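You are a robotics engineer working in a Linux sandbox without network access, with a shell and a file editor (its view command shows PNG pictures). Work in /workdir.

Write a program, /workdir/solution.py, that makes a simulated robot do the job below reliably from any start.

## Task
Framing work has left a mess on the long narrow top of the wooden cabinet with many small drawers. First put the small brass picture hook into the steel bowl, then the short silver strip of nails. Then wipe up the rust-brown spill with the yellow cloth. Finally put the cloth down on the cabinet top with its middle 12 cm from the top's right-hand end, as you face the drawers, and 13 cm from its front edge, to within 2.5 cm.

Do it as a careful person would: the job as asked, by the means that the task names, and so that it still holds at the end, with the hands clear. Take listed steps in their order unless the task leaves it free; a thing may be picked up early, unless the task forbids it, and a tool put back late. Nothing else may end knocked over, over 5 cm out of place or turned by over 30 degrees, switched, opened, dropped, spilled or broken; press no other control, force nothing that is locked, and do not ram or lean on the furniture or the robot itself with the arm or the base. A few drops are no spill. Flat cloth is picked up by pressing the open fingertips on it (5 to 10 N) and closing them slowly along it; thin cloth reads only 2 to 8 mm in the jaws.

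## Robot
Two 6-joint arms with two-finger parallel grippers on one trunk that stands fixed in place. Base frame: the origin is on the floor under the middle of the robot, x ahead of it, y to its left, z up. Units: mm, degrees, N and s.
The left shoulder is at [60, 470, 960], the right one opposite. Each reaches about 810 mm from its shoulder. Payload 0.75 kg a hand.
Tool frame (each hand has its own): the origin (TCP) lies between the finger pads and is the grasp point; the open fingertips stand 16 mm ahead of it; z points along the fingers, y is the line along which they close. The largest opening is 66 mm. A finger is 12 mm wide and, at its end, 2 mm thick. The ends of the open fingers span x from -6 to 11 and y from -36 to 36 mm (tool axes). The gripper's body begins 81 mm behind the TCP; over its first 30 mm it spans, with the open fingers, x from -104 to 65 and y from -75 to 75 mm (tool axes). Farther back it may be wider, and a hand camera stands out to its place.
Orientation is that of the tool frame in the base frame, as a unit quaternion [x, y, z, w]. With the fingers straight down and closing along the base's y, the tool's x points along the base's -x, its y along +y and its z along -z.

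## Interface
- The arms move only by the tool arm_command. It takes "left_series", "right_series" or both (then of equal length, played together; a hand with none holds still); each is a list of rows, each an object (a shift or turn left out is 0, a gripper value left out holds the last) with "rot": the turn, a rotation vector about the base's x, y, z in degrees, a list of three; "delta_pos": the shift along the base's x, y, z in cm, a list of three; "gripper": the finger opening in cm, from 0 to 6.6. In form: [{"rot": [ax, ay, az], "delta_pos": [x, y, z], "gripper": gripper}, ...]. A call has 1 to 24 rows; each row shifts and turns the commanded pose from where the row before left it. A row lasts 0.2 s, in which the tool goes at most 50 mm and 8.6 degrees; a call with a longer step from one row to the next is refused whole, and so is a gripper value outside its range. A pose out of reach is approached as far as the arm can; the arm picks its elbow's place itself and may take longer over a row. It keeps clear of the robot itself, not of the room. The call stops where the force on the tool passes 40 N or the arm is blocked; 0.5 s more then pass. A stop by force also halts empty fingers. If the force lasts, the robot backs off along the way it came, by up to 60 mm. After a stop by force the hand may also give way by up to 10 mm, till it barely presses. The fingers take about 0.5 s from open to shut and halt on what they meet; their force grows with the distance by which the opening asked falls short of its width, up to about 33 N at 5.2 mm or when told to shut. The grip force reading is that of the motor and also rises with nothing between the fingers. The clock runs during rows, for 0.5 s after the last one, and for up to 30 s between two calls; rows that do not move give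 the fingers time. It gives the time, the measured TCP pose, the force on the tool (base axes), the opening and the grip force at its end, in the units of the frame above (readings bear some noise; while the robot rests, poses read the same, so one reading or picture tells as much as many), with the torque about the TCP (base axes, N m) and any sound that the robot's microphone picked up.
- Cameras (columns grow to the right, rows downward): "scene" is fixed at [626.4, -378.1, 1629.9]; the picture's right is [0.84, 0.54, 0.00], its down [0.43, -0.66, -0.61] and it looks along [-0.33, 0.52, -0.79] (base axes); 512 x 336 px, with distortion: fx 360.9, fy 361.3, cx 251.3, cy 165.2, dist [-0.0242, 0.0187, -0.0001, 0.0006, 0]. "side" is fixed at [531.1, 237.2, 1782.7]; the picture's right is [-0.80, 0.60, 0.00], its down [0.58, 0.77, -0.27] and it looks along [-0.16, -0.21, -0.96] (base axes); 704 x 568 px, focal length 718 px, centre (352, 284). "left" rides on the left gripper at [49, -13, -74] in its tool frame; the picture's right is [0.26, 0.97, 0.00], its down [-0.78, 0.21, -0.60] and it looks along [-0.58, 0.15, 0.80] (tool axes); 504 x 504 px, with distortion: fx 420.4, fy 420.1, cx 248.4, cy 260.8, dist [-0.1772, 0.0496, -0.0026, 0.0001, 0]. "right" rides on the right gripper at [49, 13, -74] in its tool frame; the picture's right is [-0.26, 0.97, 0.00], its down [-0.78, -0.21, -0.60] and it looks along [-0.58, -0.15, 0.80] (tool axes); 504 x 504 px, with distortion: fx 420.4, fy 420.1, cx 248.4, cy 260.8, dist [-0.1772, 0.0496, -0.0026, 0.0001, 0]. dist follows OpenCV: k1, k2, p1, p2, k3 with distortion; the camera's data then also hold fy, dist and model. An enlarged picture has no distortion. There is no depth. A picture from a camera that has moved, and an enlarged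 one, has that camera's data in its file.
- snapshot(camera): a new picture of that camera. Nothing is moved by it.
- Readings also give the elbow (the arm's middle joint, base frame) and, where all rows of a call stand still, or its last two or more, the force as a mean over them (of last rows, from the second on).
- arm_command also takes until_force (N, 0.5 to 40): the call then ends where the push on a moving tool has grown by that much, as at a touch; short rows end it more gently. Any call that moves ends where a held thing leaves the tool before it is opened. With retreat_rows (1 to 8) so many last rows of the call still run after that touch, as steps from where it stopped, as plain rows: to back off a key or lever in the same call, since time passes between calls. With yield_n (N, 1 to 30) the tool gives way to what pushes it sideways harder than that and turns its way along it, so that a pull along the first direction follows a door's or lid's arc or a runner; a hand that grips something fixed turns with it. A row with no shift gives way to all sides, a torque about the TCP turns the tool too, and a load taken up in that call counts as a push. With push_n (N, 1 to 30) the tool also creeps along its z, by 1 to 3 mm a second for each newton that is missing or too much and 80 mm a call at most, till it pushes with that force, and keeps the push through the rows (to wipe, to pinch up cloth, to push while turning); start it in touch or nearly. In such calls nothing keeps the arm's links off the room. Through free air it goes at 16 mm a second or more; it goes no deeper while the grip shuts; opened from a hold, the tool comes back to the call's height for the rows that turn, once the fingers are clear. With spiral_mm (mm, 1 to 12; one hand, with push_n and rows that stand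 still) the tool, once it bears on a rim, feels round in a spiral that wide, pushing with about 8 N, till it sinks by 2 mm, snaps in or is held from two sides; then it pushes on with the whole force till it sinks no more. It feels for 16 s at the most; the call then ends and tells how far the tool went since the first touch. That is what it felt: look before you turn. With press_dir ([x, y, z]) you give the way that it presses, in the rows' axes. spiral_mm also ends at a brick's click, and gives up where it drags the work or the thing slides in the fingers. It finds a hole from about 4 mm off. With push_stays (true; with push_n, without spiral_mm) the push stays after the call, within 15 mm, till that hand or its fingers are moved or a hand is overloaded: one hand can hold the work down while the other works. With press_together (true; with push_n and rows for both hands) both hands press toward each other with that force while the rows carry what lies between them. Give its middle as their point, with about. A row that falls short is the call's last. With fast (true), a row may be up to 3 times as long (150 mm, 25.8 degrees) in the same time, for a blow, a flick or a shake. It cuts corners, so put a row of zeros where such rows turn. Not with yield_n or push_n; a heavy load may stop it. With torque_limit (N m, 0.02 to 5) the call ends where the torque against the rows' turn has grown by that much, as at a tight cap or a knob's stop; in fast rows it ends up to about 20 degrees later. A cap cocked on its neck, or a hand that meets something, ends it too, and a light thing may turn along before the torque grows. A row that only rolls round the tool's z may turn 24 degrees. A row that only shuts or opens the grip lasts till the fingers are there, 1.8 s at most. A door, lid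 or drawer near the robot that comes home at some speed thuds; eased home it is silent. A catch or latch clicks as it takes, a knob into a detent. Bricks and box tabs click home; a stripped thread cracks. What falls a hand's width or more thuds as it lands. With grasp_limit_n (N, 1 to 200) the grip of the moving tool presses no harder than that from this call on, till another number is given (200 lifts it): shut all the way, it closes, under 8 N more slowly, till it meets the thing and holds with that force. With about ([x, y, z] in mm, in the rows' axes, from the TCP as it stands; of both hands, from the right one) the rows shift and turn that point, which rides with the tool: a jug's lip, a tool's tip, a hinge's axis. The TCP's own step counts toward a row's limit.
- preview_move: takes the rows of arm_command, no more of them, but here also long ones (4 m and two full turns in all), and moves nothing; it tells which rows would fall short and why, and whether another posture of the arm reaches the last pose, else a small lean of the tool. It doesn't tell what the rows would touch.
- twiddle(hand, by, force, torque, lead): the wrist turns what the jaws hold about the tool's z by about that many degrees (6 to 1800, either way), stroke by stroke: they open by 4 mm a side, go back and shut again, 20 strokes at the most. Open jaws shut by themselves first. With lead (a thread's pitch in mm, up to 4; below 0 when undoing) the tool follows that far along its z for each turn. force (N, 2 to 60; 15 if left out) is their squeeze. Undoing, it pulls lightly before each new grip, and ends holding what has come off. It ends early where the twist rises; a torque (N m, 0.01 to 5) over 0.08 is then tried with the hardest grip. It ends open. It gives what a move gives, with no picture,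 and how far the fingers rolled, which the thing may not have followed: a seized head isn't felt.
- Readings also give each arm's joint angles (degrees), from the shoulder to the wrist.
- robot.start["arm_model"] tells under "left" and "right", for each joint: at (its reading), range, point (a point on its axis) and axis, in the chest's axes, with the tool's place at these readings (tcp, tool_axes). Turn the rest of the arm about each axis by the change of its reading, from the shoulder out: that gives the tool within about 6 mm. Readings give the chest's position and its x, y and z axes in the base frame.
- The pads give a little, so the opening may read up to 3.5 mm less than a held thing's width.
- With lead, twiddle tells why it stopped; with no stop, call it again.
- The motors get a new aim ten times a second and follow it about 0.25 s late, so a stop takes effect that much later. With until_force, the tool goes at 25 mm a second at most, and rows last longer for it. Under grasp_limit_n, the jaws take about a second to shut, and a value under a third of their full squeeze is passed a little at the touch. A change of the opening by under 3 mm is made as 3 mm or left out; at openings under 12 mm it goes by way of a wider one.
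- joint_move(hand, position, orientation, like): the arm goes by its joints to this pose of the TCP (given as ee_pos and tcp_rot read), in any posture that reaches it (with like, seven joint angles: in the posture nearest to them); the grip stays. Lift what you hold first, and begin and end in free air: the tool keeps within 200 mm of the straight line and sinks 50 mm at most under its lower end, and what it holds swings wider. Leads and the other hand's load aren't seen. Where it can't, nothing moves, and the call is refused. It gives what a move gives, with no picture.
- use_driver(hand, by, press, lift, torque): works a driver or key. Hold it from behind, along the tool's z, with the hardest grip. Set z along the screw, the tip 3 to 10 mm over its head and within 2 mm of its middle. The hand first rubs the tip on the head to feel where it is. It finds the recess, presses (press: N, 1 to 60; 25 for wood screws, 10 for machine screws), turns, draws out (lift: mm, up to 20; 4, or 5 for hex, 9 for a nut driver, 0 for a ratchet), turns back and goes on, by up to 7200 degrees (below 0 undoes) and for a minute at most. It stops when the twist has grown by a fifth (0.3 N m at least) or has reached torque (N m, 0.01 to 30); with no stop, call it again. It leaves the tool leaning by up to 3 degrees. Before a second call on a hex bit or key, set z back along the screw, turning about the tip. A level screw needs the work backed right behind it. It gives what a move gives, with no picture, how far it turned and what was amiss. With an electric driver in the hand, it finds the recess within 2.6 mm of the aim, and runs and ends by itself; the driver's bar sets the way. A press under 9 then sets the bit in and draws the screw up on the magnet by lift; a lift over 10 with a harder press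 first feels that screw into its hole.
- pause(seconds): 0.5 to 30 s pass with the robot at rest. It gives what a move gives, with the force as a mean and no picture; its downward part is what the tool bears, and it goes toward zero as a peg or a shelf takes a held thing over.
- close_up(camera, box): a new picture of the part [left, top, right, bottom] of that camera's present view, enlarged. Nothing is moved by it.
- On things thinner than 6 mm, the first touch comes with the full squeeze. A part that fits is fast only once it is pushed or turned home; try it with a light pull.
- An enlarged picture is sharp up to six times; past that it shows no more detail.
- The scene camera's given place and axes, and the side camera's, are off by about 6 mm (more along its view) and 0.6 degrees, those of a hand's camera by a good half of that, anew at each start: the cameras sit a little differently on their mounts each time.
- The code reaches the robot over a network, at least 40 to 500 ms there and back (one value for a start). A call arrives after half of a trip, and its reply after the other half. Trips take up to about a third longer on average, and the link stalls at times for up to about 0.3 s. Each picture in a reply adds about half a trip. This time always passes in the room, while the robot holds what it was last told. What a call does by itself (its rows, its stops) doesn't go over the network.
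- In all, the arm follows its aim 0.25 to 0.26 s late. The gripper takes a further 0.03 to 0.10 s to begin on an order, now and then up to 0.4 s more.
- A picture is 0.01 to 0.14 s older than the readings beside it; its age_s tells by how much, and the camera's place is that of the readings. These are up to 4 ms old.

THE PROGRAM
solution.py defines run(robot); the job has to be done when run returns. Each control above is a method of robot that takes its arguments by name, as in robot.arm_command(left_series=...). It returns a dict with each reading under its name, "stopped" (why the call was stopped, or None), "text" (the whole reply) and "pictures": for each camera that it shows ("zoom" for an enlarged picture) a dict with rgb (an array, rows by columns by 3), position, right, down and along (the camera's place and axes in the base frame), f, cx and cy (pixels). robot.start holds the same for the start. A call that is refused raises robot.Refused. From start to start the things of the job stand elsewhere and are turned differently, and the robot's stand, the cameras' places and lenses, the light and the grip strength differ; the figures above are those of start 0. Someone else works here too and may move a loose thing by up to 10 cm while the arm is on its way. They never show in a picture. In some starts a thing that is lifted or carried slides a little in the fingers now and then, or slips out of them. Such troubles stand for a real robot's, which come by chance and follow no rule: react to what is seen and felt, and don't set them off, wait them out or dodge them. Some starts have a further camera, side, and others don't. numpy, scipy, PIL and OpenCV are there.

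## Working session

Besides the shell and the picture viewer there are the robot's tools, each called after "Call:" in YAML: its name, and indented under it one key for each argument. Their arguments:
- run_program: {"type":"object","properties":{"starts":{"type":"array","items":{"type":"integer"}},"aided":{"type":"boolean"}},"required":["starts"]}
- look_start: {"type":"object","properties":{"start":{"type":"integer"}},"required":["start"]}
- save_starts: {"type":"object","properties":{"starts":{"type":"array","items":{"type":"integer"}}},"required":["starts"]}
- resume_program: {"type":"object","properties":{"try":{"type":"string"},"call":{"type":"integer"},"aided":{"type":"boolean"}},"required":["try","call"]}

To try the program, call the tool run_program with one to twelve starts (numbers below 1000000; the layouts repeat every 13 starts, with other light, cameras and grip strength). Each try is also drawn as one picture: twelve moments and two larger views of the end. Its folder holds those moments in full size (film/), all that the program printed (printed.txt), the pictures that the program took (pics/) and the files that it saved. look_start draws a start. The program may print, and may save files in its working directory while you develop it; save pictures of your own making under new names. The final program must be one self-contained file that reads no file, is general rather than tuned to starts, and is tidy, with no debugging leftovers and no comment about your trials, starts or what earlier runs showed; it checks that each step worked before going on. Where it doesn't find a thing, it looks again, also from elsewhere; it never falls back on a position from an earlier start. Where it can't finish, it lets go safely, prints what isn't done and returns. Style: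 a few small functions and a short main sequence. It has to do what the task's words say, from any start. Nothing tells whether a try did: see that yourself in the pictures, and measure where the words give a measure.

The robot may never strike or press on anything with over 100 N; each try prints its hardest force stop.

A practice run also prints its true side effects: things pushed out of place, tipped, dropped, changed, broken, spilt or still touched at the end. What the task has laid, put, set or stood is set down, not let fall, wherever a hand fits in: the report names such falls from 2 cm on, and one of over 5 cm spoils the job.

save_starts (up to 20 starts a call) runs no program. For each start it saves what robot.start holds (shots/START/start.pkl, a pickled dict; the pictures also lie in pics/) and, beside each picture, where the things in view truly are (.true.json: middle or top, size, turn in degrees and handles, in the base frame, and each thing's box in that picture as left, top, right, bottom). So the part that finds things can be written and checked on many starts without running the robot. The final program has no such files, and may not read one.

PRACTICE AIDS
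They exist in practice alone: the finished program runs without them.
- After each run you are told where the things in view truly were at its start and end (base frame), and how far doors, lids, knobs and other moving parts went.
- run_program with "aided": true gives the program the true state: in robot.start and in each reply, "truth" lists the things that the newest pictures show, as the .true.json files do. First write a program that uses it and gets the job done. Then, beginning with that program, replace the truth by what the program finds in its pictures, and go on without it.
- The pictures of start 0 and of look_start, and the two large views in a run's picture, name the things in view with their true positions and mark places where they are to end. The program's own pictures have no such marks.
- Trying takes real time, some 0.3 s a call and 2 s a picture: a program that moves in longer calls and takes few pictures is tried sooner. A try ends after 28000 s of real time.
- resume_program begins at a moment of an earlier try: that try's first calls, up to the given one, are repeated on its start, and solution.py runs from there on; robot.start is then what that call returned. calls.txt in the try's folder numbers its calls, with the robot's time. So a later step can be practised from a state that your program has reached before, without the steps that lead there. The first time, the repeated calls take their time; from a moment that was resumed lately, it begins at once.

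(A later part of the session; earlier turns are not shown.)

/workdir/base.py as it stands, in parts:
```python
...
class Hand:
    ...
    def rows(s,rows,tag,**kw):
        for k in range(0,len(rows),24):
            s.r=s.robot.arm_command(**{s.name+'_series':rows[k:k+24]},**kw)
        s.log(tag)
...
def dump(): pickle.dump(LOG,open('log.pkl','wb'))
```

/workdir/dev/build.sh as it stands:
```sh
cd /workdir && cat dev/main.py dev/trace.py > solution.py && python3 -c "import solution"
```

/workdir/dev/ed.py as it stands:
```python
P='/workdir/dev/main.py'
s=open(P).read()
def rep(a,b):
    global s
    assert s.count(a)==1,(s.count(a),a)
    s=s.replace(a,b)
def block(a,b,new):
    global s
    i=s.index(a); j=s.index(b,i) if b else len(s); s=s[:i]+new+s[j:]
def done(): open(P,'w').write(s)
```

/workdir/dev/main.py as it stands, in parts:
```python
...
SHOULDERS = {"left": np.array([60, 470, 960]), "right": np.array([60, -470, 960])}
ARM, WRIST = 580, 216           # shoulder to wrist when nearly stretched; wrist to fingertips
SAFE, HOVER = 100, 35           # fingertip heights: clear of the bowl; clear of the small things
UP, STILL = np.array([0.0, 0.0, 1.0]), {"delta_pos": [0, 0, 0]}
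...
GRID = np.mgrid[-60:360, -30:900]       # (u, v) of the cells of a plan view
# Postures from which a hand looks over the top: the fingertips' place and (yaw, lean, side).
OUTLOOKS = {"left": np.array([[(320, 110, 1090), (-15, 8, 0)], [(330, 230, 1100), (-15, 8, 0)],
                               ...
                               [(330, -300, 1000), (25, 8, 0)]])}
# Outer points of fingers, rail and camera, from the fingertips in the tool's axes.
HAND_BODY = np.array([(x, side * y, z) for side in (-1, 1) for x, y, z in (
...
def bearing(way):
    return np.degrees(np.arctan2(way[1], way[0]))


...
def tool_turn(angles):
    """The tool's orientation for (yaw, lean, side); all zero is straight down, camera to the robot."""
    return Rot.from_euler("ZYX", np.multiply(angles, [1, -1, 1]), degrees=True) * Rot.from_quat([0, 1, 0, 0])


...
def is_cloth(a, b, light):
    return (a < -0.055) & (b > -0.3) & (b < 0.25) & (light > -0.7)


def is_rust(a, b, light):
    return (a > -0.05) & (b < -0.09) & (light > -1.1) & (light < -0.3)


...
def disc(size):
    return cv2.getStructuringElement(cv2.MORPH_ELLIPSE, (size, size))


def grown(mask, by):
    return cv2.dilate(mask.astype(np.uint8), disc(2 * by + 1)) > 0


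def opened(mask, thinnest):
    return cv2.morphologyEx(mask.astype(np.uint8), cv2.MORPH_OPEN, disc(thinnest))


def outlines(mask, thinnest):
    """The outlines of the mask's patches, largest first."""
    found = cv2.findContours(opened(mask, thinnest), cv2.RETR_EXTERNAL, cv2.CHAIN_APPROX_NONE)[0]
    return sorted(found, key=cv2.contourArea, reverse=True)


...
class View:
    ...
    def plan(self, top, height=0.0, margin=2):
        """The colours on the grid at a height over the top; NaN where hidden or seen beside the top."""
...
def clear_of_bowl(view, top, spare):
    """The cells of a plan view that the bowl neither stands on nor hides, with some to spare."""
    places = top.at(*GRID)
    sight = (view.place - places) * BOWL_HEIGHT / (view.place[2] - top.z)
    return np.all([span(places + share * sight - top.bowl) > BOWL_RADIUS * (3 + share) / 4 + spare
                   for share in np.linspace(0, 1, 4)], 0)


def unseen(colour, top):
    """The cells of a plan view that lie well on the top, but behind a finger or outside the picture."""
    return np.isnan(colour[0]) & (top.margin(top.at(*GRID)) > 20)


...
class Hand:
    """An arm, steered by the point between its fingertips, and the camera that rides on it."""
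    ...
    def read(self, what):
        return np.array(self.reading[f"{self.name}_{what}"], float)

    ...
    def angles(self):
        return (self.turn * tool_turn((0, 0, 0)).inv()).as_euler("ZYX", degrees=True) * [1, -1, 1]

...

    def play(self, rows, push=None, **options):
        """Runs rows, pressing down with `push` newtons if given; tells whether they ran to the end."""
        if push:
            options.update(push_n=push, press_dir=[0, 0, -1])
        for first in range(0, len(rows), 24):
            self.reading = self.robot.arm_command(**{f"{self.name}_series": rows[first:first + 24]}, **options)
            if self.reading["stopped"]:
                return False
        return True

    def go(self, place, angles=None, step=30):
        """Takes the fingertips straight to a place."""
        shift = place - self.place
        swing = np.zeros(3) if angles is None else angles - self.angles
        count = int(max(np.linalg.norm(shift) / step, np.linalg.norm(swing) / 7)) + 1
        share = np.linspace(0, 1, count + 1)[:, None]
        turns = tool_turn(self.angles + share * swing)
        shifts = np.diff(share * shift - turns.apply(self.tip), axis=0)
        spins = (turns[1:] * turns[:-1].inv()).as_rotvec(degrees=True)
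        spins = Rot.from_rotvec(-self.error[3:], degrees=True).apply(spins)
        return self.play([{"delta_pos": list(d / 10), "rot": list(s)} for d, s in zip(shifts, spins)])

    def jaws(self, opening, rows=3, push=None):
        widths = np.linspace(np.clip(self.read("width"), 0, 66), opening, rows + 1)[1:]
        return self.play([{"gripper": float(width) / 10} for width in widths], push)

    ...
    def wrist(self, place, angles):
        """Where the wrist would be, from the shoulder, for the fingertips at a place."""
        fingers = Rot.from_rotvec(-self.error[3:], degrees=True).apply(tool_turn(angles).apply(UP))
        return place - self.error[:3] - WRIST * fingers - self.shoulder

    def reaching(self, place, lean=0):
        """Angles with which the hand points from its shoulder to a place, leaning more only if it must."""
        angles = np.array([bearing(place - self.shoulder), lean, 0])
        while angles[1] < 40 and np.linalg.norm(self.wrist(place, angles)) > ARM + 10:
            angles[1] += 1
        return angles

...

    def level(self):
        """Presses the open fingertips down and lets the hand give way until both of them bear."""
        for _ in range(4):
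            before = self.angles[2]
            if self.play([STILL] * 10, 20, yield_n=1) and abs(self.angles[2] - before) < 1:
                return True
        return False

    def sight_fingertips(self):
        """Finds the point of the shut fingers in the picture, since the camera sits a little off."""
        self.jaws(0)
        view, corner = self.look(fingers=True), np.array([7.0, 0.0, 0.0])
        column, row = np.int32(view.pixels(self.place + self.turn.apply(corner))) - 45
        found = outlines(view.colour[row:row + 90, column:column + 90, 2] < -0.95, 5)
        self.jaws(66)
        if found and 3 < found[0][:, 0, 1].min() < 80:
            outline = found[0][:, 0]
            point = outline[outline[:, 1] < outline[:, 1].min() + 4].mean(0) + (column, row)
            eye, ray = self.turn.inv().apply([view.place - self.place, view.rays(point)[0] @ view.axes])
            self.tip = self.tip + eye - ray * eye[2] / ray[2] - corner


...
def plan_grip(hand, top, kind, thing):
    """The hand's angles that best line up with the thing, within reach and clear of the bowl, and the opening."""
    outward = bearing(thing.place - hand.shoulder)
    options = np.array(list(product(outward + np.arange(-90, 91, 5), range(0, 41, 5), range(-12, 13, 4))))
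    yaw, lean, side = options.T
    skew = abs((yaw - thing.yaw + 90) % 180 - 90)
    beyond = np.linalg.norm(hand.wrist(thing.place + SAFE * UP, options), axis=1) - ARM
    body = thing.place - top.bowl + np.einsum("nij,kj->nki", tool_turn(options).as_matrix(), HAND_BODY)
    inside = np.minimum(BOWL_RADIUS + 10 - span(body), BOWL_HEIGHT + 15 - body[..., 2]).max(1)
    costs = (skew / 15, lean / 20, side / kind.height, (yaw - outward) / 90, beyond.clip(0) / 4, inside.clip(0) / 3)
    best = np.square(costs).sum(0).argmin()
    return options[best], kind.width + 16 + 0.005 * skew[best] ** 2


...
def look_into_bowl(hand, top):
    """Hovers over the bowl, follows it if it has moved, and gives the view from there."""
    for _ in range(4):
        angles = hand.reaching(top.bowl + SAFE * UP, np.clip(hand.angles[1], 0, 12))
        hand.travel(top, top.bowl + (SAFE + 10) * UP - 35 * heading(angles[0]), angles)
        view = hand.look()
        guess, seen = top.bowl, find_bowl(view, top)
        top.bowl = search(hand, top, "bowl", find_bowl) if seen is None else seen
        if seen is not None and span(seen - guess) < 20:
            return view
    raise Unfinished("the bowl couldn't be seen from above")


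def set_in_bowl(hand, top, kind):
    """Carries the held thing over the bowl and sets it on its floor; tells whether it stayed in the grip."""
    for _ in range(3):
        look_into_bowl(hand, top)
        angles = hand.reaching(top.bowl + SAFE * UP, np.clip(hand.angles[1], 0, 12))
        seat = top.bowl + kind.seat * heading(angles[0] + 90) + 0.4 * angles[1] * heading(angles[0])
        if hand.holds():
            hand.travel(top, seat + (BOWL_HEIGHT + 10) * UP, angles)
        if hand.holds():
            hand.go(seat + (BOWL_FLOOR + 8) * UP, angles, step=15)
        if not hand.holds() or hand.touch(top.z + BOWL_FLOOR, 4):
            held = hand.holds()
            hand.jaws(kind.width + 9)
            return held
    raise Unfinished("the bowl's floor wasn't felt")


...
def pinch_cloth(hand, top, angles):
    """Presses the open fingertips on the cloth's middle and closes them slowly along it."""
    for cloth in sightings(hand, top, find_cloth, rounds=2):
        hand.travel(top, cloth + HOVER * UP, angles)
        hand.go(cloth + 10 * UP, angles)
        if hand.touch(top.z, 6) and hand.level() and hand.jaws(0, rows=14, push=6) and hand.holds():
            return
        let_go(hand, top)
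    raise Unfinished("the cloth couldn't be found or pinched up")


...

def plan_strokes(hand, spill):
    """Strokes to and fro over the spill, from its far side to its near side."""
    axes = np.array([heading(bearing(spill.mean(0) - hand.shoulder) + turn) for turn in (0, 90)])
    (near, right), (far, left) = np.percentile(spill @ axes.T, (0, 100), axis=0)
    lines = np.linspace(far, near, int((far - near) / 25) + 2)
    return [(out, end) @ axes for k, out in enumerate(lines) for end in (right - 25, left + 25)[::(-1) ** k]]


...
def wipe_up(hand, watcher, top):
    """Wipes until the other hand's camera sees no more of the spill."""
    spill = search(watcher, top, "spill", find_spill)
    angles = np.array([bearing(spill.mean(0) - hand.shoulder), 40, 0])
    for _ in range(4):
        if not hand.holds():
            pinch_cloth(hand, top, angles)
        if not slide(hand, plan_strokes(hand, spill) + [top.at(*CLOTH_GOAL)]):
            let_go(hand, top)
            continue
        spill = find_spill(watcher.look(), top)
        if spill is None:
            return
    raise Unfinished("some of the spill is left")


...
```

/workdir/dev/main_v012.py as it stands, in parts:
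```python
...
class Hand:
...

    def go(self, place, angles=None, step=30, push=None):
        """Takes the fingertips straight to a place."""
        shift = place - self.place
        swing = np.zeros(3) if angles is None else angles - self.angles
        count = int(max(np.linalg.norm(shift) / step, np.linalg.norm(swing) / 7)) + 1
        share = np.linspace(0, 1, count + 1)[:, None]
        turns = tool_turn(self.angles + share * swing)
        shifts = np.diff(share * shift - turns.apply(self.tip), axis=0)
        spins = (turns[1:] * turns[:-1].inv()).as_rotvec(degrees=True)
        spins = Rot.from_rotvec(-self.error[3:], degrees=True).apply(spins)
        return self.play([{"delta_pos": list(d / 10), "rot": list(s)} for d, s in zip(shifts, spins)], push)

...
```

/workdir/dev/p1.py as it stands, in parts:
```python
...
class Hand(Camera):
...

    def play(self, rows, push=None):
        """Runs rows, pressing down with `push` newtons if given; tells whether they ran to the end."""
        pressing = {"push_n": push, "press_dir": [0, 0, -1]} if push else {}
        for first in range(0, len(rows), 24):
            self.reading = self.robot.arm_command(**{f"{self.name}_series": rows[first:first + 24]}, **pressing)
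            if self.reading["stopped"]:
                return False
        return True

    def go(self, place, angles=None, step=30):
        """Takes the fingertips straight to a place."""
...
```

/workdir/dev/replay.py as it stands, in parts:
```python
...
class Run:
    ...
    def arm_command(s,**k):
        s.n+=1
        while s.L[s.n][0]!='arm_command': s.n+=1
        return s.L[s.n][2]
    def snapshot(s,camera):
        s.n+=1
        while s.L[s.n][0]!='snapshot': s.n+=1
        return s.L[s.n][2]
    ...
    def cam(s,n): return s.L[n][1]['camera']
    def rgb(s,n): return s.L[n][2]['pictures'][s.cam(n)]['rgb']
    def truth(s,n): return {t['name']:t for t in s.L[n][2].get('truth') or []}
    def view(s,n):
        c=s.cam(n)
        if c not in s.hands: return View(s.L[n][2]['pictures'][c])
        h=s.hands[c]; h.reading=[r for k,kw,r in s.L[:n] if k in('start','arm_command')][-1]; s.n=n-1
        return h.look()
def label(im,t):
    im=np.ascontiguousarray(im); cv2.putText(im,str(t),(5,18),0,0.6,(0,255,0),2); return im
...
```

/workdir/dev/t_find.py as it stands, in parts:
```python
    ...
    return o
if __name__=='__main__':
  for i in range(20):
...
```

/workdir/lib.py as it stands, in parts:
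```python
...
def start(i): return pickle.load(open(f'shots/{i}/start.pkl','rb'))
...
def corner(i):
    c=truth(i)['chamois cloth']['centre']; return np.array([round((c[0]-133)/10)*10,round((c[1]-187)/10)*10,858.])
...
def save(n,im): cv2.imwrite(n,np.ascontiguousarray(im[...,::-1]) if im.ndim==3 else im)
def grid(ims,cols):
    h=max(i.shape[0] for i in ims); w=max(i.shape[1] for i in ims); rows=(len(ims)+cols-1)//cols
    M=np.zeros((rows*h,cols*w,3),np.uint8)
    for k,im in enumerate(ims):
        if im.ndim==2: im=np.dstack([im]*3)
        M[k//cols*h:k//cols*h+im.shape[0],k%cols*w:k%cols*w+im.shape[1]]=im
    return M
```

```bash
cd /workdir && cat > /tmp/e.py <<'EOF'
exec(open('/workdir/dev/ed.py').read())
rep('''    """The tool's orientation for (yaw, lean, side); all zero is straight down, camera to the robot."""
    return Rot.from_euler("ZYX", np.multiply(angles, [1, -1, 1]), degrees=True)''','''    """The tool's orientation for (yaw, tilt, lean); all zero is straight down, camera to the robot.

    Tilt lifts the left fingertip over the right one; lean points the fingers forward.
    """
    return Rot.from_euler("ZXY", np.multiply(angles, [1, 1, -1]), degrees=True)''')
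rep('''.as_euler("ZYX", degrees=True) * [1, -1, 1]''','''.as_euler("ZXY", degrees=True) * [1, 1, -1]''')
block('# Postures from which','# Outer points','''# Postures from which a hand looks over the top: the fingertips' place and (yaw, tilt, lean).
OUTLOOKS = {"left": np.array([[(320, 110, 1090), (-15, 0, 8)], [(330, 230, 1100), (-15, 0, 8)],
                              [(430, 250, 1070), (-45, 0, -8)], [(340, 110, 1000), (-50, 0, 12)]]),
            "right": np.array([[(320, -200, 1110), (15, 0, 8)], [(400, -150, 1070), (25, 0, 0)],
                               [(330, -300, 1000), (25, 0, 8)]])}
''')
rep('''np.array([bearing(place - self.shoulder), lean, 0])
        while angles[1] < 40 and np.linalg.norm(self.wrist(place, angles)) > ARM + 10:
            angles[1] += 1''','''np.array([bearing(place - self.shoulder), 0, lean])
        while angles[2] < 40 and np.linalg.norm(self.wrist(place, angles)) > ARM + 10:
            angles[2] += 1''')
rep('''range(0, 41, 5), range(-12, 13, 4))))
    yaw, lean, side = options.T''','''range(-12, 13, 4), range(0, 41, 5))))
    yaw, tilt, lean = options.T''')
rep('side / kind.height','tilt / kind.height')
s=s.replace('np.clip(hand.angles[1], 0, 12)','np.clip(hand.angles[2], 0, 12)')
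rep('0.4 * angles[1] * heading','0.4 * angles[2] * heading')
rep('hand.shoulder), 40, 0])','hand.shoulder), 0, 40])')
rep('''    def go(self, place, angles=None, step=30):''','''    def go(self, place, angles=None, step=30, push=None):''')
rep('''        return self.play([{"delta_pos": list(d / 10), "rot": list(s)} for d, s in zip(shifts, spins)])''','''        rows = [{"delta_pos": list(d / 10), "rot": list(s)} for d, s in zip(shifts, spins)]
        return self.play(rows + [STILL] * 4 if push else rows, push)''')
block('    def play(self, rows, push=None, **options):','    def go(self', '''    def play(self, rows, push=None):
        """Runs rows, pressing down with `push` newtons if given; tells whether they ran to the end."""
        pressing = {"push_n": push, "press_dir": [0, 0, -1]} if push else {}
        for first in range(0, len(rows), 24):
            self.reading = self.robot.arm_command(**{f"{self.name}_series": rows[first:first + 24]}, **pressing)
            if self.reading["stopped"]:
                return False
        return True

''')
block('    def level(self):','    def sight_fingertips','''    def level(self, angles):
        """Rocks the pressing open fingertips, and stays where their middle is lowest, since both bear there."""
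        place, felt = self.place, []
        for tilt in (5, 10, 6, 2, -2, -6, -10):
            self.go(np.r_[place[:2], self.place[2]], angles + [0, tilt, 0], push=7)
            felt.append((self.angles[1], self.place[2]))
        tilts, heights = np.transpose(felt[1:])
        options = np.arange(-8, 8.1, 0.25)
        rises = FINGERTIP * abs(np.sin(np.radians(tilts[:, None] - options)))
        misfit = np.polyfit(tilts, heights[:, None] - rises, 1, full=True)[1]
        for _ in range(2):
            self.go(np.r_[place[:2], self.place[2]], angles + [0, options[misfit.argmin()], 0], push=7)
        print('LEVEL', np.round(felt, 1).tolist(), options[misfit.argmin()], misfit.min().round(2), self.angles)
        return True

''')
rep('hand.level()','hand.level(angles)')
rep('''SAFE, HOVER = 100''','''FINGERTIP = 35                  # from the middle of the open fingers
SAFE, HOVER = 100''')
done()
EOF
python3 /tmp/e.py && cat > dev/x1.py <<'EOF'

def run(robot):
    np.set_printoptions(precision=2,suppress=True,linewidth=200)
    h=Hand(robot,'right'); c=robot.start['clock']
    T={131:([4.6,-1.4,6.1,3.5,1.9,-2.2],[-.4,2.2,16]),156:([3.8,-2.2,-4.5,-7.1,-1.4,-3.2],[2.7,1.6,16]),142:([-3.5,-1.2,5.4,3.6,2.2,.8],[-5.4,-2.8,16])}
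    e,t=T[min(T,key=lambda k:abs(k-c))]; h.error=np.array(e); h.tip=np.array(t)
    a=np.array([h.angles[0],0,40]); print(c,h.place,h.angles)
    h.level(a); h.jaws(0,rows=14,push=6); print(h.read('width'),h.place,h.angles)
EOF
cat dev/main.py dev/x1.py > solution.py; sed -n 86,90p runs/014_start4/calls.txt | cut -c1-150
```

```text
86 150.0 s arm_command
87 151.5 s arm_command
88 154.0 s arm_command
89 156.6 s arm_command
90 159.5 s arm_command
```

Call:
resume_program:
  try: "014_start4"
  call: 89

```text
start 4: the program ran to its end; ended at 184 s after 10 calls; force stops 0; side effects: chamois is still touched; chamois was laid on the spill, not wiped over it; picture: runs/015_start4/film.png
truly, at the start (base frame, mm): picture hook middle [435.0, 77.0, 865.0], turned 149.0 degrees; weighing bowl middle [469.0, 208.0, 888.0], turned -136.0 degrees; nail strip middle [403.0, 9.0, 863.0], turned -156.0 degrees; chamois cloth middle [493.0, -173.0, 859.0], its own corners [[415.0, -90.0, 864.0], [410.0, -246.0, 859.0], [567.0, -254.0, 860.0], [572.0, -97.0, 859.0]], 100% lying open; glaze library top top [490.0, 450.0, 858.0], turned -90.0 degrees; deep cream drawer middle [447.0, -103.0, 780.0], slid to 0.0 (shut 0.0, open 172.0); deep teal drawer middle [447.0, 55.0, 780.0], slid to 0.0 (shut 0.0, open 172.0); deep black drawer middle [447.0, 213.0, 780.0], slid to 0.0 (shut 0.0, open 172.0); deep grey drawer middle [447.0, -261.0, 780.0], slid to 0.0 (shut 0.0, open 172.0)
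truly, at the end (base frame, mm): picture hook middle [472.0, 218.0, 871.0], turned 148.0 degrees; weighing bowl middle [467.0, 205.0, 888.0], turned -136.0 degrees; nail strip middle [466.0, 193.0, 869.0], turned 147.0 degrees; chamois cloth middle [492.0, -168.0, 869.0], its own corners [[442.0, -112.0, 861.0], [423.0, -243.0, 879.0], [557.0, -224.0, 859.0], [532.0, -82.0, 891.0]], 62% lying open; glaze library top top [490.0, 450.0, 858.0], turned -90.0 degrees; deep cream drawer middle [447.0, -103.0, 780.0], slid to 0.0 (shut 0.0, open 172.0); deep grey drawer middle [447.0, -261.0, 780.0], slid to 0.0 (shut 0.0, open 172.0); mid cream drawer middle [447.0, -103.0, 687.0], slid to 0.0 (shut 0.0, open 172.0); mid grey drawer middle [447.0, -261.0, 687.0], slid to 0.0 (shut 0.0, open 172.0); deep teal drawer middle [447.0, 55.0, 780.0], slid to 0.0 (shut 0.0, open 172.0); mid teal drawer middle [447.0, 55.0, 687.0], slid to 0.0 (shut 0.0, open 172.0); soft cream drawer middle [447.0, -103.0, 594.0], slid to 0.0 (shut 0.0, open 172.0); soft grey drawer middle [447.0, -261.0, 594.0], slid to 0.0 (shut 0.0, open 172.0); canvas cloth middle [789.0, -298.0, 861.0], its own corners [[915.0, -454.0, 862.0], [917.0, -156.0, 861.0], [673.0, -148.0, 861.0], [671.0, -446.0, 862.0]], 100% lying open; soft teal drawer middle [447.0, 55.0, 594.0], slid to 0.0 (shut 0.0, open 172.0); deep black drawer middle [447.0, 213.0, 780.0], slid to 0.0 (shut 0.0, open 172.0)
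truly, parts that move: deep cream drawer slides from 0 (shut) to 172 (open) mm: 0 at the start, 0 to 0 on the way, 0 at the end; deep teal drawer slides from 0 (shut) to 172 (open) mm: 0 at the start, 0 to 0 on the way, 0 at the end; deep black drawer slides from 0 (shut) to 172 (open) mm: 0 at the start, 0 to 0 on the way, 0 at the end; deep grey drawer slides from 0 (shut) to 172 (open) mm: 0 at the start, 0 to 0 on the way, 0 at the end; mid grey drawer slides from 0 (shut) to 172 (open) mm: 0 at the start, 0 to 0 on the way, 0 at the end; mid cream drawer slides from 0 (shut) to 172 (open) mm: 0 at the start, 0 to 0 on the way, 0 at the end; soft grey drawer slides from 0 (shut) to 172 (open) mm: 0 at the start, 0 to 0 on the way, 0 at the end; deep red drawer slides from 0 (shut) to 172 (open) mm: 0 at the start, 0 to 0 on the way, 0 at the end
156.6 [ 501.45 -169.08  866.84] [47.35 -0.54 41.02]
LEVEL [[4.4, 869.4], [9.6, 872.2], [6.5, 870.7], [2.0, 868.2], [-1.8, 866.5], [-6.0, 864.3], [-8.8, 863.6]] -8.0 0.05 [47.74 -8.46 39.93]
2.5 [ 502.36 -171.28  863.66] [48.24 -8.46 39.54]
```

Call:
resume_program:
  try: "014_start8"
  call: 93

```text
start 8: the program ran to its end; ended at 167 s after 10 calls; force stops 0; side effects: chamois is still touched; chamois was laid on the spill, not wiped over it; picture: runs/016_start8/film.png
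truly, at the start (base frame, mm): picture hook middle [510.0, 176.0, 865.0], turned 100.0 degrees; weighing bowl middle [520.0, 287.0, 888.0], turned -111.0 degrees; nail strip middle [456.0, 32.0, 863.0], turned 125.0 degrees; chamois cloth middle [543.0, -123.0, 859.0], its own corners [[465.0, -40.0, 864.0], [460.0, -196.0, 859.0], [617.0, -204.0, 860.0], [622.0, -46.0, 859.0]], 100% lying open; glaze library top top [540.0, 500.0, 858.0], turned -90.0 degrees; brayer roller middle [540.0, 850.0, 878.0], turned to 0.3 degrees (shut 0.0, open 360.0); deep white drawer middle [497.0, 737.0, 780.0], slid to 0.0 (shut 0.0, open 172.0); narrow ink brayer middle [540.0, 924.0, 870.0], turned -90.0 degrees; dipping tongs middle [538.0, 524.0, 862.0], turned -90.0 degrees; dipping tongs leg middle [541.0, 521.0, 862.0], turned to 0.0 degrees (shut 0.0, open 40.0); deep brown drawer middle [497.0, 895.0, 780.0], slid to 0.0 (shut 0.0, open 172.0); deep yellow drawer middle [497.0, 579.0, 780.0], slid to 0.0 (shut 0.0, open 172.0); deep cream drawer middle [497.0, -53.0, 780.0], slid to 0.0 (shut 0.0, open 172.0); deep grey drawer middle [497.0, -211.0, 780.0], slid to 0.0 (shut 0.0, open 172.0); deep teal drawer middle [497.0, 105.0, 780.0], slid to 0.0 (shut 0.0, open 172.0); mid white drawer middle [497.0, 737.0, 687.0], slid to 0.0 (shut 0.0, open 172.0)
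truly, at the end (base frame, mm): picture hook middle [598.0, 297.0, 871.0], turned -89.0 degrees; weighing bowl middle [591.0, 271.0, 888.0], turned -112.0 degrees; nail strip middle [588.0, 261.0, 869.0], turned 159.0 degrees; chamois cloth middle [544.0, -124.0, 871.0], its own corners [[469.0, -97.0, 866.0], [482.0, -194.0, 897.0], [586.0, -187.0, 863.0], [603.0, -41.0, 885.0]], 61% lying open; glaze library top top [540.0, 500.0, 858.0], turned -90.0 degrees; deep cream drawer middle [497.0, -53.0, 780.0], slid to 0.0 (shut 0.0, open 172.0); deep grey drawer middle [497.0, -211.0, 780.0], slid to 0.0 (shut 0.0, open 172.0); mid cream drawer middle [497.0, -53.0, 687.0], slid to 0.0 (shut 0.0, open 172.0); mid grey drawer middle [497.0, -211.0, 687.0], slid to 0.0 (shut 0.0, open 172.0); deep teal drawer middle [497.0, 105.0, 780.0], slid to 0.0 (shut 0.0, open 172.0); soft cream drawer middle [497.0, -53.0, 594.0], slid to 0.0 (shut 0.0, open 172.0); soft grey drawer middle [497.0, -211.0, 594.0], slid to 0.0 (shut 0.0, open 172.0); mid teal drawer middle [497.0, 105.0, 687.0], slid to 0.0 (shut 0.0, open 172.0); canvas cloth middle [839.0, -248.0, 861.0], its own corners [[965.0, -404.0, 862.0], [967.0, -106.0, 861.0], [723.0, -98.0, 861.0], [721.0, -396.0, 862.0]], 100% lying open; soft teal drawer middle [497.0, 105.0, 594.0], slid to 0.0 (shut 0.0, open 172.0); pale cream drawer middle [497.0, -53.0, 501.0], slid to 0.0 (shut 0.0, open 172.0)
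truly, parts that move: brayer roller turns from 0 (shut) to 360 (open) degrees: 0.3 at the start, 0.3 to 0.3 on the way, 0.3 at the end; deep white drawer slides from 0 (shut) to 172 (open) mm: 0 at the start, 0 to 0 on the way, 0 at the end; dipping tongs leg turns from 0 (shut) to 40 (open) degrees: 0 at the start, 0 to 0 on the way, 0 at the end; deep brown drawer slides from 0 (shut) to 172 (open) mm: 0 at the start, 0 to 0 on the way, 0 at the end; deep yellow drawer slides from 0 (shut) to 172 (open) mm: 0 at the start, 0 to 0 on the way, 0 at the end; deep cream drawer slides from 0 (shut) to 172 (open) mm: 0 at the start, 0 to 0 on the way, 0 at the end; deep grey drawer slides from 0 (shut) to 172 (open) mm: 0 at the start, 0 to 0 on the way, 0 at the end; deep teal drawer slides from 0 (shut) to 172 (open) mm: 0 at the start, 0 to 0 on the way, 0 at the end
142.1 [ 551.77 -115.27  872.01] [46.06  0.2  41.59]
LEVEL [[4.0, 870.6], [9.7, 873.4], [6.0, 871.6], [2.4, 870.1], [-0.7, 872.1], [-5.8, 875.3], [-10.0, 878.2]] 3.0 0.06 [46.73  2.59 39.8 ]
3.4 [ 553.05 -116.1   869.97] [46.58  2.48 39.87]
```

Call:
resume_program:
  try: "014_start2"
  call: 82

```text
start 2: the program ran to its end; ended at 154 s after 10 calls; force stops 0; side effects: chamois is still touched; chamois was laid on the spill, not wiped over it; picture: runs/017_start2/film.png
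truly, at the start (base frame, mm): picture hook middle [417.0, 108.0, 865.0], turned 178.0 degrees; weighing bowl middle [431.0, 312.0, 888.0], turned 93.0 degrees; nail strip middle [460.0, 9.0, 863.0], turned -180.0 degrees; chamois cloth middle [493.0, -123.0, 859.0], its own corners [[415.0, -40.0, 864.0], [410.0, -196.0, 859.0], [567.0, -204.0, 860.0], [572.0, -46.0, 859.0]], 100% lying open; glaze library top top [490.0, 500.0, 858.0], turned -90.0 degrees; deep teal drawer middle [447.0, 105.0, 780.0], slid to 0.0 (shut 0.0, open 172.0); deep cream drawer middle [447.0, -53.0, 780.0], slid to 0.0 (shut 0.0, open 172.0); deep black drawer middle [447.0, 263.0, 780.0], slid to 0.0 (shut 0.0, open 172.0); deep grey drawer middle [447.0, -211.0, 780.0], slid to 0.0 (shut 0.0, open 172.0); deep red drawer middle [447.0, 421.0, 780.0], slid to 0.0 (shut 0.0, open 172.0); mid teal drawer middle [447.0, 105.0, 687.0], slid to 0.0 (shut 0.0, open 172.0); mid cream drawer middle [447.0, -53.0, 687.0], slid to 0.0 (shut 0.0, open 172.0)
truly, at the end (base frame, mm): picture hook middle [435.0, 325.0, 871.0], turned 156.0 degrees; weighing bowl middle [432.0, 309.0, 888.0], turned 94.0 degrees; nail strip middle [431.0, 298.0, 869.0], turned 158.0 degrees; chamois cloth middle [492.0, -126.0, 870.0], its own corners [[416.0, -93.0, 867.0], [428.0, -192.0, 892.0], [538.0, -193.0, 863.0], [552.0, -43.0, 878.0]], 64% lying open; glaze library top top [490.0, 500.0, 858.0], turned -90.0 degrees; deep cream drawer middle [447.0, -53.0, 780.0], slid to 0.0 (shut 0.0, open 172.0); deep grey drawer middle [447.0, -211.0, 780.0], slid to 0.0 (shut 0.0, open 172.0); mid cream drawer middle [447.0, -53.0, 687.0], slid to 0.0 (shut 0.0, open 172.0); deep teal drawer middle [447.0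, 105.0, 780.0], slid to 0.0 (shut 0.0, open 172.0); soft cream drawer middle [447.0, -53.0, 594.0], slid to 0.0 (shut 0.0, open 172.0); soft grey drawer middle [447.0, -211.0, 594.0], slid to 0.0 (shut 0.0, open 172.0); mid teal drawer middle [447.0, 105.0, 687.0], slid to 0.0 (shut 0.0, open 172.0); canvas cloth middle [789.0, -248.0, 861.0], its own corners [[915.0, -404.0, 862.0], [917.0, -106.0, 861.0], [673.0, -98.0, 861.0], [671.0, -396.0, 862.0]], 100% lying open; soft teal drawer middle [447.0, 105.0, 594.0], slid to 0.0 (shut 0.0, open 172.0); deep black drawer middle [447.0, 263.0, 780.0], slid to 0.0 (shut 0.0, open 172.0); pale cream drawer middle [447.0, -53.0, 501.0], slid to 0.0 (shut 0.0, open 172.0)
truly, parts that move: deep teal drawer slides from 0 (shut) to 172 (open) mm: 0 at the start, 0 to 0 on the way, 0 at the end; deep cream drawer slides from 0 (shut) to 172 (open) mm: 0 at the start, 0 to 0 on the way, 0 at the end; deep black drawer slides from 0 (shut) to 172 (open) mm: 0 at the start, 0 to 0 on the way, 0 at the end; deep grey drawer slides from 0 (shut) to 172 (open) mm: 0 at the start, 0 to 0 on the way, 0 at the end; deep red drawer slides from 0 (shut) to 172 (open) mm: 0 at the start, 0 to 0 on the way, 0 at the end; mid teal drawer slides from 0 (shut) to 172 (open) mm: 0 at the start, 0 to 0 on the way, 0 at the end; mid cream drawer slides from 0 (shut) to 172 (open) mm: 0 at the start, 0 to 0 on the way, 0 at the end; mid grey drawer slides from 0 (shut) to 172 (open) mm: 0 at the start, 0 to 0 on the way, 0 at the end
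131.2 [ 498.57 -119.18  870.18] [49.21  0.1  40.97]
LEVEL [[4.0, 870.4], [10.1, 874.2], [6.1, 871.7], [1.9, 869.1], [-0.4, 869.4], [-6.4, 872.6], [-9.8, 874.6]] 1.0 0.05 [49.9   1.05 39.41]
2.2 [ 496.54 -118.33  868.88] [50.18  0.34 39.28]
```

```bash
cd /workdir && cat dev/replay.py; cat lib.py | head -40
```

```text
import sys; sys.path.insert(0,'/workdir')
from lib import *
exec(open('/workdir/dev/main.py').read())
np.set_printoptions(precision=1,suppress=True,linewidth=220)
class Run:
    def __init__(s,d,do=True):
        s.L=pickle.load(open(f'/workdir/runs/{d}/log.pkl','rb')); s.start=s.L[0][2]; s.n=0; s.i=int(d.split('start')[1]); s.d=d
        s.hands={h:Hand(s,h) for h in('left','right')}
        if do: s.top=survey([s.hands['right'],s.hands['left']]); s.after=s.n
    def arm_command(s,**k):
        s.n+=1
        while s.L[s.n][0]!='arm_command': s.n+=1
        return s.L[s.n][2]
    def snapshot(s,camera):
        s.n+=1
        while s.L[s.n][0]!='snapshot': s.n+=1
        return s.L[s.n][2]
    def snaps(s): return [n for n,(k,kw,r) in enumerate(s.L) if k=='snapshot']
    def cam(s,n): return s.L[n][1]['camera']
    def rgb(s,n): return s.L[n][2]['pictures'][s.cam(n)]['rgb']
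    def truth(s,n): return {t['name']:t for t in s.L[n][2].get('truth') or []}
    def view(s,n):
        c=s.cam(n)
        if c not in s.hands: return View(s.L[n][2]['pictures'][c])
        h=s.hands[c]; h.reading=[r for k,kw,r in s.L[:n] if k in('start','arm_command')][-1]; s.n=n-1
        return h.look()
def label(im,t):
    im=np.ascontiguousarray(im); cv2.putText(im,str(t),(5,18),0,0.6,(0,255,0),2); return im
def false(colour):
    a,b,l=colour; s=a+b; im=np.zeros(a.shape+(3,),np.uint8)+60
    for th,col in ((-0.2,(0,0,200)),(-0.3,(0,200,200)),(-0.4,(0,200,0)),(-0.5,(255,255,255))): im[s<th]=col
    im[is_brass(a,b,l)]=(255,160,0); im[np.isnan(a)]=(90,0,0); return im
import pickle,json,glob,cv2,numpy as np
from scipy.spatial.transform import Rotation as Rot
def start(i): return pickle.load(open(f'shots/{i}/start.pkl','rb'))
def truth(i):
    T={}
    for f in glob.glob(f'shots/{i}/pics/*.true.json'):
        for t in json.load(open(f))['things']: T[t['name']]=t
    return T
def corner(i):
    c=truth(i)['chamois cloth']['centre']; return np.array([round((c[0]-133)/10)*10,round((c[1]-187)/10)*10,858.])
def axes(p): return np.array([p['right'],p['down'],p['along']],float)
def project(p,X,R=None,C=None):
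    R=axes(p) if R is None else R; C=p['position'] if C is None else C
    c=(X-C)@R.T; z=np.maximum(c[...,2],1e-3); x=c[...,0]/z; y=c[...,1]/z
    if p.get('dist') is not None:
        k1,k2,p1,p2,k3=p['dist']; r=x*x+y*y; rr=np.minimum(r,1.2); g=1+k1*rr+k2*rr*rr+k3*rr**3
        x,y=x*g+2*p1*x*y+p2*(r+2*x*x), y*g+p1*(r+2*y*y)+2*p2*x*y
    return np.stack([x*p['f']+p['cx'],y*p.get('fy',p['f'])+p['cy']],-1)
def rectify(p,x0,x1,y0,y1,z=858,s=1.,R=None,C=None):
    xs=np.arange(x1,x0,-s); ys=np.arange(y1,y0,-s)
    X=np.stack(list(np.meshgrid(xs,ys,indexing='ij'))+[np.full((len(xs),len(ys)),float(z))],-1)
    uv=project(p,X,R,C).astype(np.float32)
    return cv2.remap(np.ascontiguousarray(p['rgb']),uv[...,0],uv[...,1],cv2.INTER_LINEAR)
def save(n,im): cv2.imwrite(n,np.ascontiguousarray(im[...,::-1]) if im.ndim==3 else im)
def grid(ims,cols):
    h=max(i.shape[0] for i in ims); w=max(i.shape[1] for i in ims); rows=(len(ims)+cols-1)//cols
    M=np.zeros((rows*h,cols*w,3),np.uint8)
    for k,im in enumerate(ims):
        if im.ndim==2: im=np.dstack([im]*3)
        M[k//cols*h:k//cols*h+im.shape[0],k%cols*w:k%cols*w+im.shape[1]]=im
    return M
```

```bash
cd /workdir && cat > /tmp/e.py <<'EOF'
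exec(open('/workdir/dev/ed.py').read())
block('    def level(self, angles):','    def sight_fingertips','''    def level(self):
        """Rocks the open, pressing fingertips to the tilt at which their middle is lowest, as both bear there."""
        place, angles, felt = self.place, self.angles, []
        for tilt in (6, 12, 8, 4, 0, -4, -8, -12):
            self.go(place, angles + [0, tilt, 0], push=7)
            felt.append((self.angles[1], self.place[2]))
        tilts, heights = np.transpose(felt[1:])
        options = np.linspace(tilts[0] - 1, tilts[-1] + 1, 90)
        rises = FINGERTIP * abs(np.sin(np.radians(tilts[:, None] - options)))
        angles[1] = options[np.polyfit(tilts, heights[:, None] - rises, 1, full=True)[1].argmin()]
        return self.go(place, angles, push=7) and self.go(place, angles, push=7)

''')
rep('hand.level(angles)','hand.level()')
rep('''        """Takes the fingertips straight to a place."""
        shift = place - self.place
''','''        """Takes the fingertips straight to a place; with `push`, along what they press on."""
        shift = (place - self.place) * [1, 1, not push]
''')
done()
EOF
python3 /tmp/e.py && sh dev/build.sh && cat > dev/t11.py <<'EOF'
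exec(open('/workdir/dev/replay.py').read())
import sys,re,os
from multiprocessing import Pool
def one(d):
    txt=open(f'/workdir/runs/{d}/out.txt').read()
    R=Run(d); R.top.bowl=np.array([500,280,858]); out=[]
    for n in map(int,re.findall(r'#(\d+) snapshot[^\n]*\n[^\n]*find_cloth',txt)):
        t=R.truth(n).get('chamois cloth')
        if not t: continue
        wiped=txt.find('plan_strokes')>0 and txt.find('plan_strokes')<txt.find(f'#{n} snap')
        v=R.view(n); out.append((d,n,R.cam(n),wiped,v.__dict__,R.top.__dict__,t,R.rgb(n)))
    return out
if __name__=='__main__':
    ds=[os.path.basename(d) for p in sys.argv[1:] for d in sorted(glob.glob(f'/workdir/runs/{p}*'))]
    with Pool(6) as p: r=sum(p.map(one,ds),[])
    pickle.dump(r,open('/tmp/cloth.pkl','wb')); print(len(r))
EOF
nproc; python3 dev/t11.py 010 011 012 014
```

```text
2
122
```

```bash
cd /workdir && cat > dev/t12.py <<'EOF'
exec(open('/workdir/dev/replay.py').read())
D=pickle.load(open('/tmp/cloth.pkl','rb'))
def mk(c,d): o=c.__new__(c); o.__dict__=d; return o
def est(view,top,h,stain):
    colour = view.plan(top, h, margin=4)
    m=is_cloth(*colour)
    if stain: m|=is_rust(*colour)
    pieces = opened(m & clear_of_bowl(view, top, 10), 7)
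    found = outlines(cv2.morphologyEx(pieces, cv2.MORPH_CLOSE, disc(25)), 7)
    if not found or not 6000 < cv2.contourArea(found[0]) < 40000: return [np.nan]*6
    columns, rows = found[0][:, 0].T
    u=grown(unseen(colour, top), 3)[rows, columns].mean()
    hull=cv2.convexHull(found[0]); M = cv2.moments(hull); c=cv2.minAreaRect(hull)[0]
    return [M['m01']/M['m00']-60,M['m10']/M['m00']-30,c[1]-60,c[0]-30,u,M['m00']/25000]
if __name__=='__main__':
  last=None
  for d,n,cam,wiped,v,top,t,rgb in D:
    if not wiped and d==last: continue
    last=d
    v=mk(View,v); top=mk(Top,top); i=int(d.split('start')[1]); p=(t['centre']-corner(i%13))[:2]
    s=f'{d[:3]}_{i:<2} {n:3} {cam[:2]} {"W" if wiped else "-"} z{t["centre"][2]:.0f} true {p-(130,120)}'
    for h,st in ((2,0),(5,0)):
        e=np.array(est(v,top,h,st)); s+=f' | hull {e[0]-p[0]:3.0f} {e[1]-p[1]:3.0f} rect {e[2]-p[0]:3.0f} {e[3]-p[1]:3.0f}'
    print(s,f'u{e[4]:.2f} A{e[5]:.2f}')
EOF
python3 dev/t12.py | grep ' W ' 
```

```text
010_0   99 ri W z863 true [ -3. -11.] | hull   3   2 rect   2   3 | hull   1   2 rect  -0   3 u0.00 A0.97
010_0  100 ri W z863 true [ -3. -11.] | hull   3   1 rect   2   3 | hull   1   2 rect  -0   2 u0.00 A0.97
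010_0  112 ri W z866 true [ 1. 12.] | hull  10 -10 rect   0   6 | hull   8 -10 rect  -2   6 u0.00 A0.68
010_0  114 ri W z866 true [ 1. 12.] | hull  10  -7 rect   0   5 | hull   8  -7 rect  -1   5 u0.10 A0.70
010_0  116 ri W z866 true [ 1. 12.] | hull   9  -7 rect   0   6 | hull   7  -7 rect  -2   6 u0.00 A0.71
010_0  118 ri W z866 true [ 1. 12.] | hull  10  -7 rect   1   5 | hull   8  -7 rect  -1   5 u0.09 A0.71
010_0  130 ri W z868 true [ 1. 23.] | hull   8  -6 rect   3   8 | hull   6  -6 rect   1   8 u0.00 A0.66
010_0  132 ri W z868 true [ 1. 23.] | hull   9  -6 rect  19  -8 | hull   7  -6 rect  17  -7 u0.06 A0.65
010_0  134 ri W z868 true [ 1. 23.] | hull  10  -3 rect   6  13 | hull   7  -5 rect   3  11 u0.24 A0.68
010_0  135 si W z868 true [ 1. 23.] | hull   2 -20 rect -11  -9 | hull   2 -19 rect -12  -8 u0.00 A0.68
010_0  136 sc W z868 true [ 1. 23.] | hull  -1  -8 rect  -6   2 | hull  -1  -9 rect  -4   2 u0.07 A0.69
010_1  132 ri W z861 true [-7. -8.] | hull   1   3 rect   1   1 | hull  -2   3 rect  -1   1 u0.00 A0.95
010_1  133 ri W z861 true [-7. -8.] | hull   1   3 rect   1   1 | hull  -2   3 rect  -1   1 u0.00 A0.95
010_1  145 ri W z863 true [-10.   9.] | hull   1   3 rect  -0   2 | hull  -2   2 rect  -2   2 u0.00 A0.90
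010_1  146 ri W z863 true [-10.   9.] | hull   1   3 rect  -0   2 | hull  -2   2 rect  -2   2 u0.00 A0.90
010_1  158 ri W z865 true [-4. 16.] | hull   8  -0 rect   2   6 | hull   5  -0 rect   2   8 u0.00 A0.78
010_3  121 ri W z863 true [-9. -4.] | hull   7   4 rect   7   5 | hull   5   4 rect   5   5 u0.00 A1.02
010_3  122 ri W z863 true [-9. -4.] | hull   7   3 rect   7   5 | hull   5   3 rect   5   6 u0.00 A1.01
010_3  134 ri W z864 true [ 1. 16.] | hull   7  -1 rect   5   8 | hull   5  -1 rect   4   8 u0.00 A0.85
010_3  135 ri W z864 true [ 1. 16.] | hull   8  -1 rect   5   8 | hull   5  -1 rect   3   8 u0.00 A0.85
010_3  147 ri W z866 true [-11.  31.] | hull  11  -4 rect   1  10 | hull   9  -4 rect   4  11 u0.00 A0.74
010_6  112 ri W z861 true [-7. -8.] | hull  -0  -1 rect   1  -2 | hull  -3  -1 rect  -1  -1 u0.10 A0.91
010_6  113 ri W z861 true [-7. -8.] | hull  -0  -1 rect   2  -2 | hull  -3  -0 rect  -1  -1 u0.10 A0.91
010_6  125 ri W z863 true [-8. 10.] | hull   3  -4 rect   3  -2 | hull   0  -4 rect   1  -2 u0.03 A0.88
011_10  92 ri W z862 true [-2. -6.] | hull   8  -6 rect   2  -3 | hull   6  -5 rect   5   3 u0.00 A0.90
011_11 112 ri W z862 true [ 4. -5.] | hull   3  -7 rect   1  -5 | hull   1  -7 rect  -1  -5 u0.07 A0.84
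011_12  99 ri W z862 true [ 4. -9.] | hull   7  -3 rect   8   4 | hull   4  -2 rect   5   4 u0.02 A0.90
011_12 100 ri W z862 true [ 4. -9.] | hull   6  -3 rect   4   3 | hull   5  -3 rect   4   4 u0.02 A0.90
011_12 114 ri W z863 true [-6. -5.] | hull   4  -1 rect   5   4 | hull   3  -0 rect   3   4 u0.00 A0.92
011_5   96 ri W z862 true [-1. -2.] | hull   6  -4 rect   5  -0 | hull   3  -4 rect   3  -0 u0.00 A0.89
011_7   99 ri W z862 true [-2. -6.] | hull   9  -8 rect   5  -4 | hull   7  -8 rect   4  -3 u0.01 A0.88
011_7  100 ri W z862 true [-2. -6.] | hull   9  -8 rect   6  -3 | hull   6  -8 rect   4  -4 u0.01 A0.88
011_7  114 ri W z862 true [-7.  2.] | hull   5  -3 rect   5  -2 | hull   2  -3 rect   2  -2 u0.00 A0.94
011_9   90 ri W z863 true [ 4. -3.] | hull   8  -4 rect   7   3 | hull   6  -3 rect   5   4 u0.05 A0.89
012_1  105 ri W z866 true [  0. -14.] | hull   5   5 rect  10  -2 | hull   3   5 rect   2   0 u0.00 A0.80
012_2  115 ri W z861 true [-20.   9.] | hull   2   0 rect   4  -1 | hull   1  -0 rect   2  -1 u0.00 A0.97
012_2  116 ri W z861 true [-20.   9.] | hull   2  -0 rect   4  -1 | hull   1  -0 rect   2  -1 u0.00 A0.97
012_2  126 ri W z861 true [-16.   6.] | hull  -2  -1 rect  -0  -0 | hull  -3  -1 rect  -2   0 u0.00 A0.97
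012_2  140 ri W z863 true [-2.  0.] | hull  -2  -8 rect   4  -2 | hull  -4  -8 rect   2  -2 u0.00 A0.81
012_8  146 ri W z867 true [-5.  5.] | hull  17   8 rect  28   4 | hull  15   8 rect  25   4 u0.00 A1.01
012_8  147 ri W z867 true [-5.  5.] | hull  17   8 rect  28   5 | hull  15   8 rect  25   4 u0.00 A1.01
012_8  160 ri W z867 true [-15. -13.] | hull   4  -6 rect  12 -11 | hull   1  -5 rect  10 -10 u0.00 A0.75
012_8  161 ri W z867 true [-15. -13.] | hull   4  -5 rect  12 -12 | hull   2  -5 rect  10 -10 u0.00 A0.75
012_8  174 ri W z868 true [-4. -3.] | hull  11   0 rect  24 -11 | hull   8  -0 rect  21 -11 u0.00 A0.77
014_2   96 ri W z864 true [  6. -10.] | hull   6   1 rect   6   5 | hull   4   1 rect   4   5 u0.00 A0.98
014_2   97 ri W z864 true [  6. -10.] | hull   6   1 rect   5   5 | hull   3   0 rect   3   4 u0.00 A0.97
014_2  111 ri W z864 true [-2. -4.] | hull   5   0 rect   4   3 | hull   3   0 rect   2   3 u0.00 A0.97
014_8  131 ri W z861 true [ 4. -7.] | hull   6   2 rect   9   2 | hull   4   2 rect   6   2 u0.00 A0.99
```

```bash
cd /workdir && cat > /tmp/t.py <<'EOF'
exec(open('/workdir/dev/t12.py').read().split("if __name__")[0])
ims=[]
for want in [('014_start4',0),('014_start4',1),('014_start4',2),('014_start8',0),('011_start11',1),('011_start9',1),('010_start6',1),('011_start12',1)]:
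    L=[x for x in D if x[0]==want[0]]; x=L[want[1]]; ims.append(label(cv2.resize(x[-1],(300,300),interpolation=cv2.INTER_AREA),f'{x[0]} {x[1]}'))
save('v/a.png',grid(ims,4))
EOF
python3 /tmp/t.py
```

```text
(no output)
```

View /workdir/v/a.png

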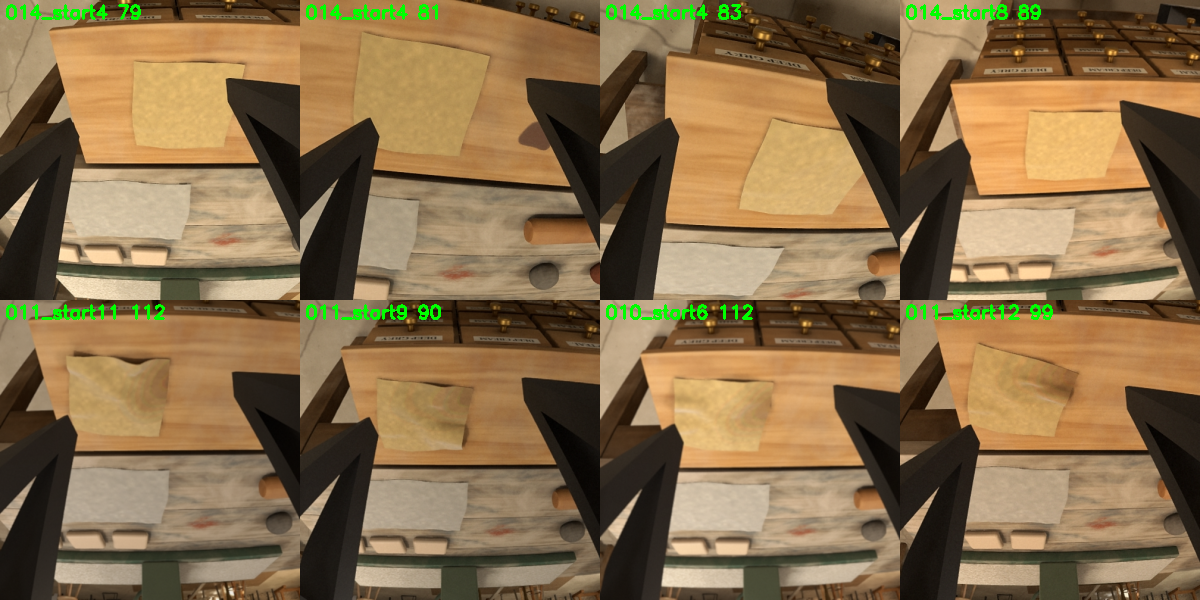

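```bash
cd /workdir && cat > /tmp/t.py <<'EOF'
exec(open('/workdir/dev/replay.py').read())
rng=np.random.default_rng(0)
zone=np.zeros((504,504),np.uint8)
for P in ([(224,74),(300,84),(300,300),(290,300),(224,105)],[(79,116),(79,135),(50,300),(0,300),(0,138)]): cv2.fillPoly(zone,[np.int32(np.array(P)*504/300)],1)
sq=np.array([(a,b,0) for t in np.linspace(-85,85,9) for a,b in((t,85),(t,-85),(85,t),(-85,t))])
cl=np.array([(x0+131,y0+v,860) for x0 in(360,410) for y0 in(-310,-360) for v in(120,187)])
E=Rot.from_rotvec(rng.normal(0,2.5,(30,3)),degrees=True)
ax=np.array([[-.26,.97,0],[-.78,-.21,-.6],[-.58,-.15,.8]])
def sc(p,a):
    T=E*tool_turn(a); M=T.as_matrix(); C=p+M@np.array([49,13,-90.])
    X=(cl[:,None]+sq)[None]-C[:,None,None]; c=np.einsum('eabj,ejk,lk->eabl',X,M,ax)
    xy=c[...,:2]/c[...,2:]; r=(xy**2).sum(-1,keepdims=True); px=np.int32(xy*(1-.177*r+.05*r*r)*420+(248,261))
    bad=((px<3)|(px>500)).any(-1)|(zone[px[...,1].clip(0,503),px[...,0].clip(0,503)]>0)
    return (bad.mean(-1)<0.06).mean()
for o in OUTLOOKS['right']: print(o.ravel(),sc(*o))
r=[]
for x,y,z,yaw,lean in product((320,360,400,440),(-280,-240,-200,-160),(1090,1130,1170),(0,15,30),(-8,0,8,16,24)):
    p=np.array([x,y,z]); a=np.array([yaw,0,lean]); w=np.linalg.norm(p-216*tool_turn(a).apply(UP)-SHOULDERS['right'])
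    if w<575: r.append((sc(p,a),x,y,z,yaw,lean,int(w)))
for x in sorted(r)[::-1][:12]: print(x)
EOF
python3 /tmp/t.py
```

```text
[ 320 -200 1110   15    0    8] 0.5583333333333333
[ 400 -150 1070   25    0    0] 0.15
[ 330 -300 1000   25    0    8] 0.125
(np.float64(0.8958333333333334), 320, -200, 1170, 15, 16, 529)
(np.float64(0.875), 320, -240, 1170, 30, 16, 507)
(np.float64(0.8625), 320, -160, 1170, 15, 16, 549)
(np.float64(0.8083333333333333), 320, -200, 1170, 30, 16, 524)
(np.float64(0.8041666666666667), 320, -240, 1170, 30, -8, 567)
(np.float64(0.8041666666666667), 320, -280, 1170, 30, 16, 493)
(np.float64(0.7791666666666667), 320, -160, 1170, 0, 16, 557)
(np.float64(0.775), 320, -240, 1170, 15, 16, 511)
(np.float64(0.775), 320, -240, 1090, 30, 24, 419)
(np.float64(0.7708333333333334), 360, -200, 1170, 30, 8, 565)
(np.float64(0.7666666666666667), 320, -280, 1130, 30, 24, 435)
(np.float64(0.7583333333333333), 320, -160, 1170, 0, 8, 573)
```

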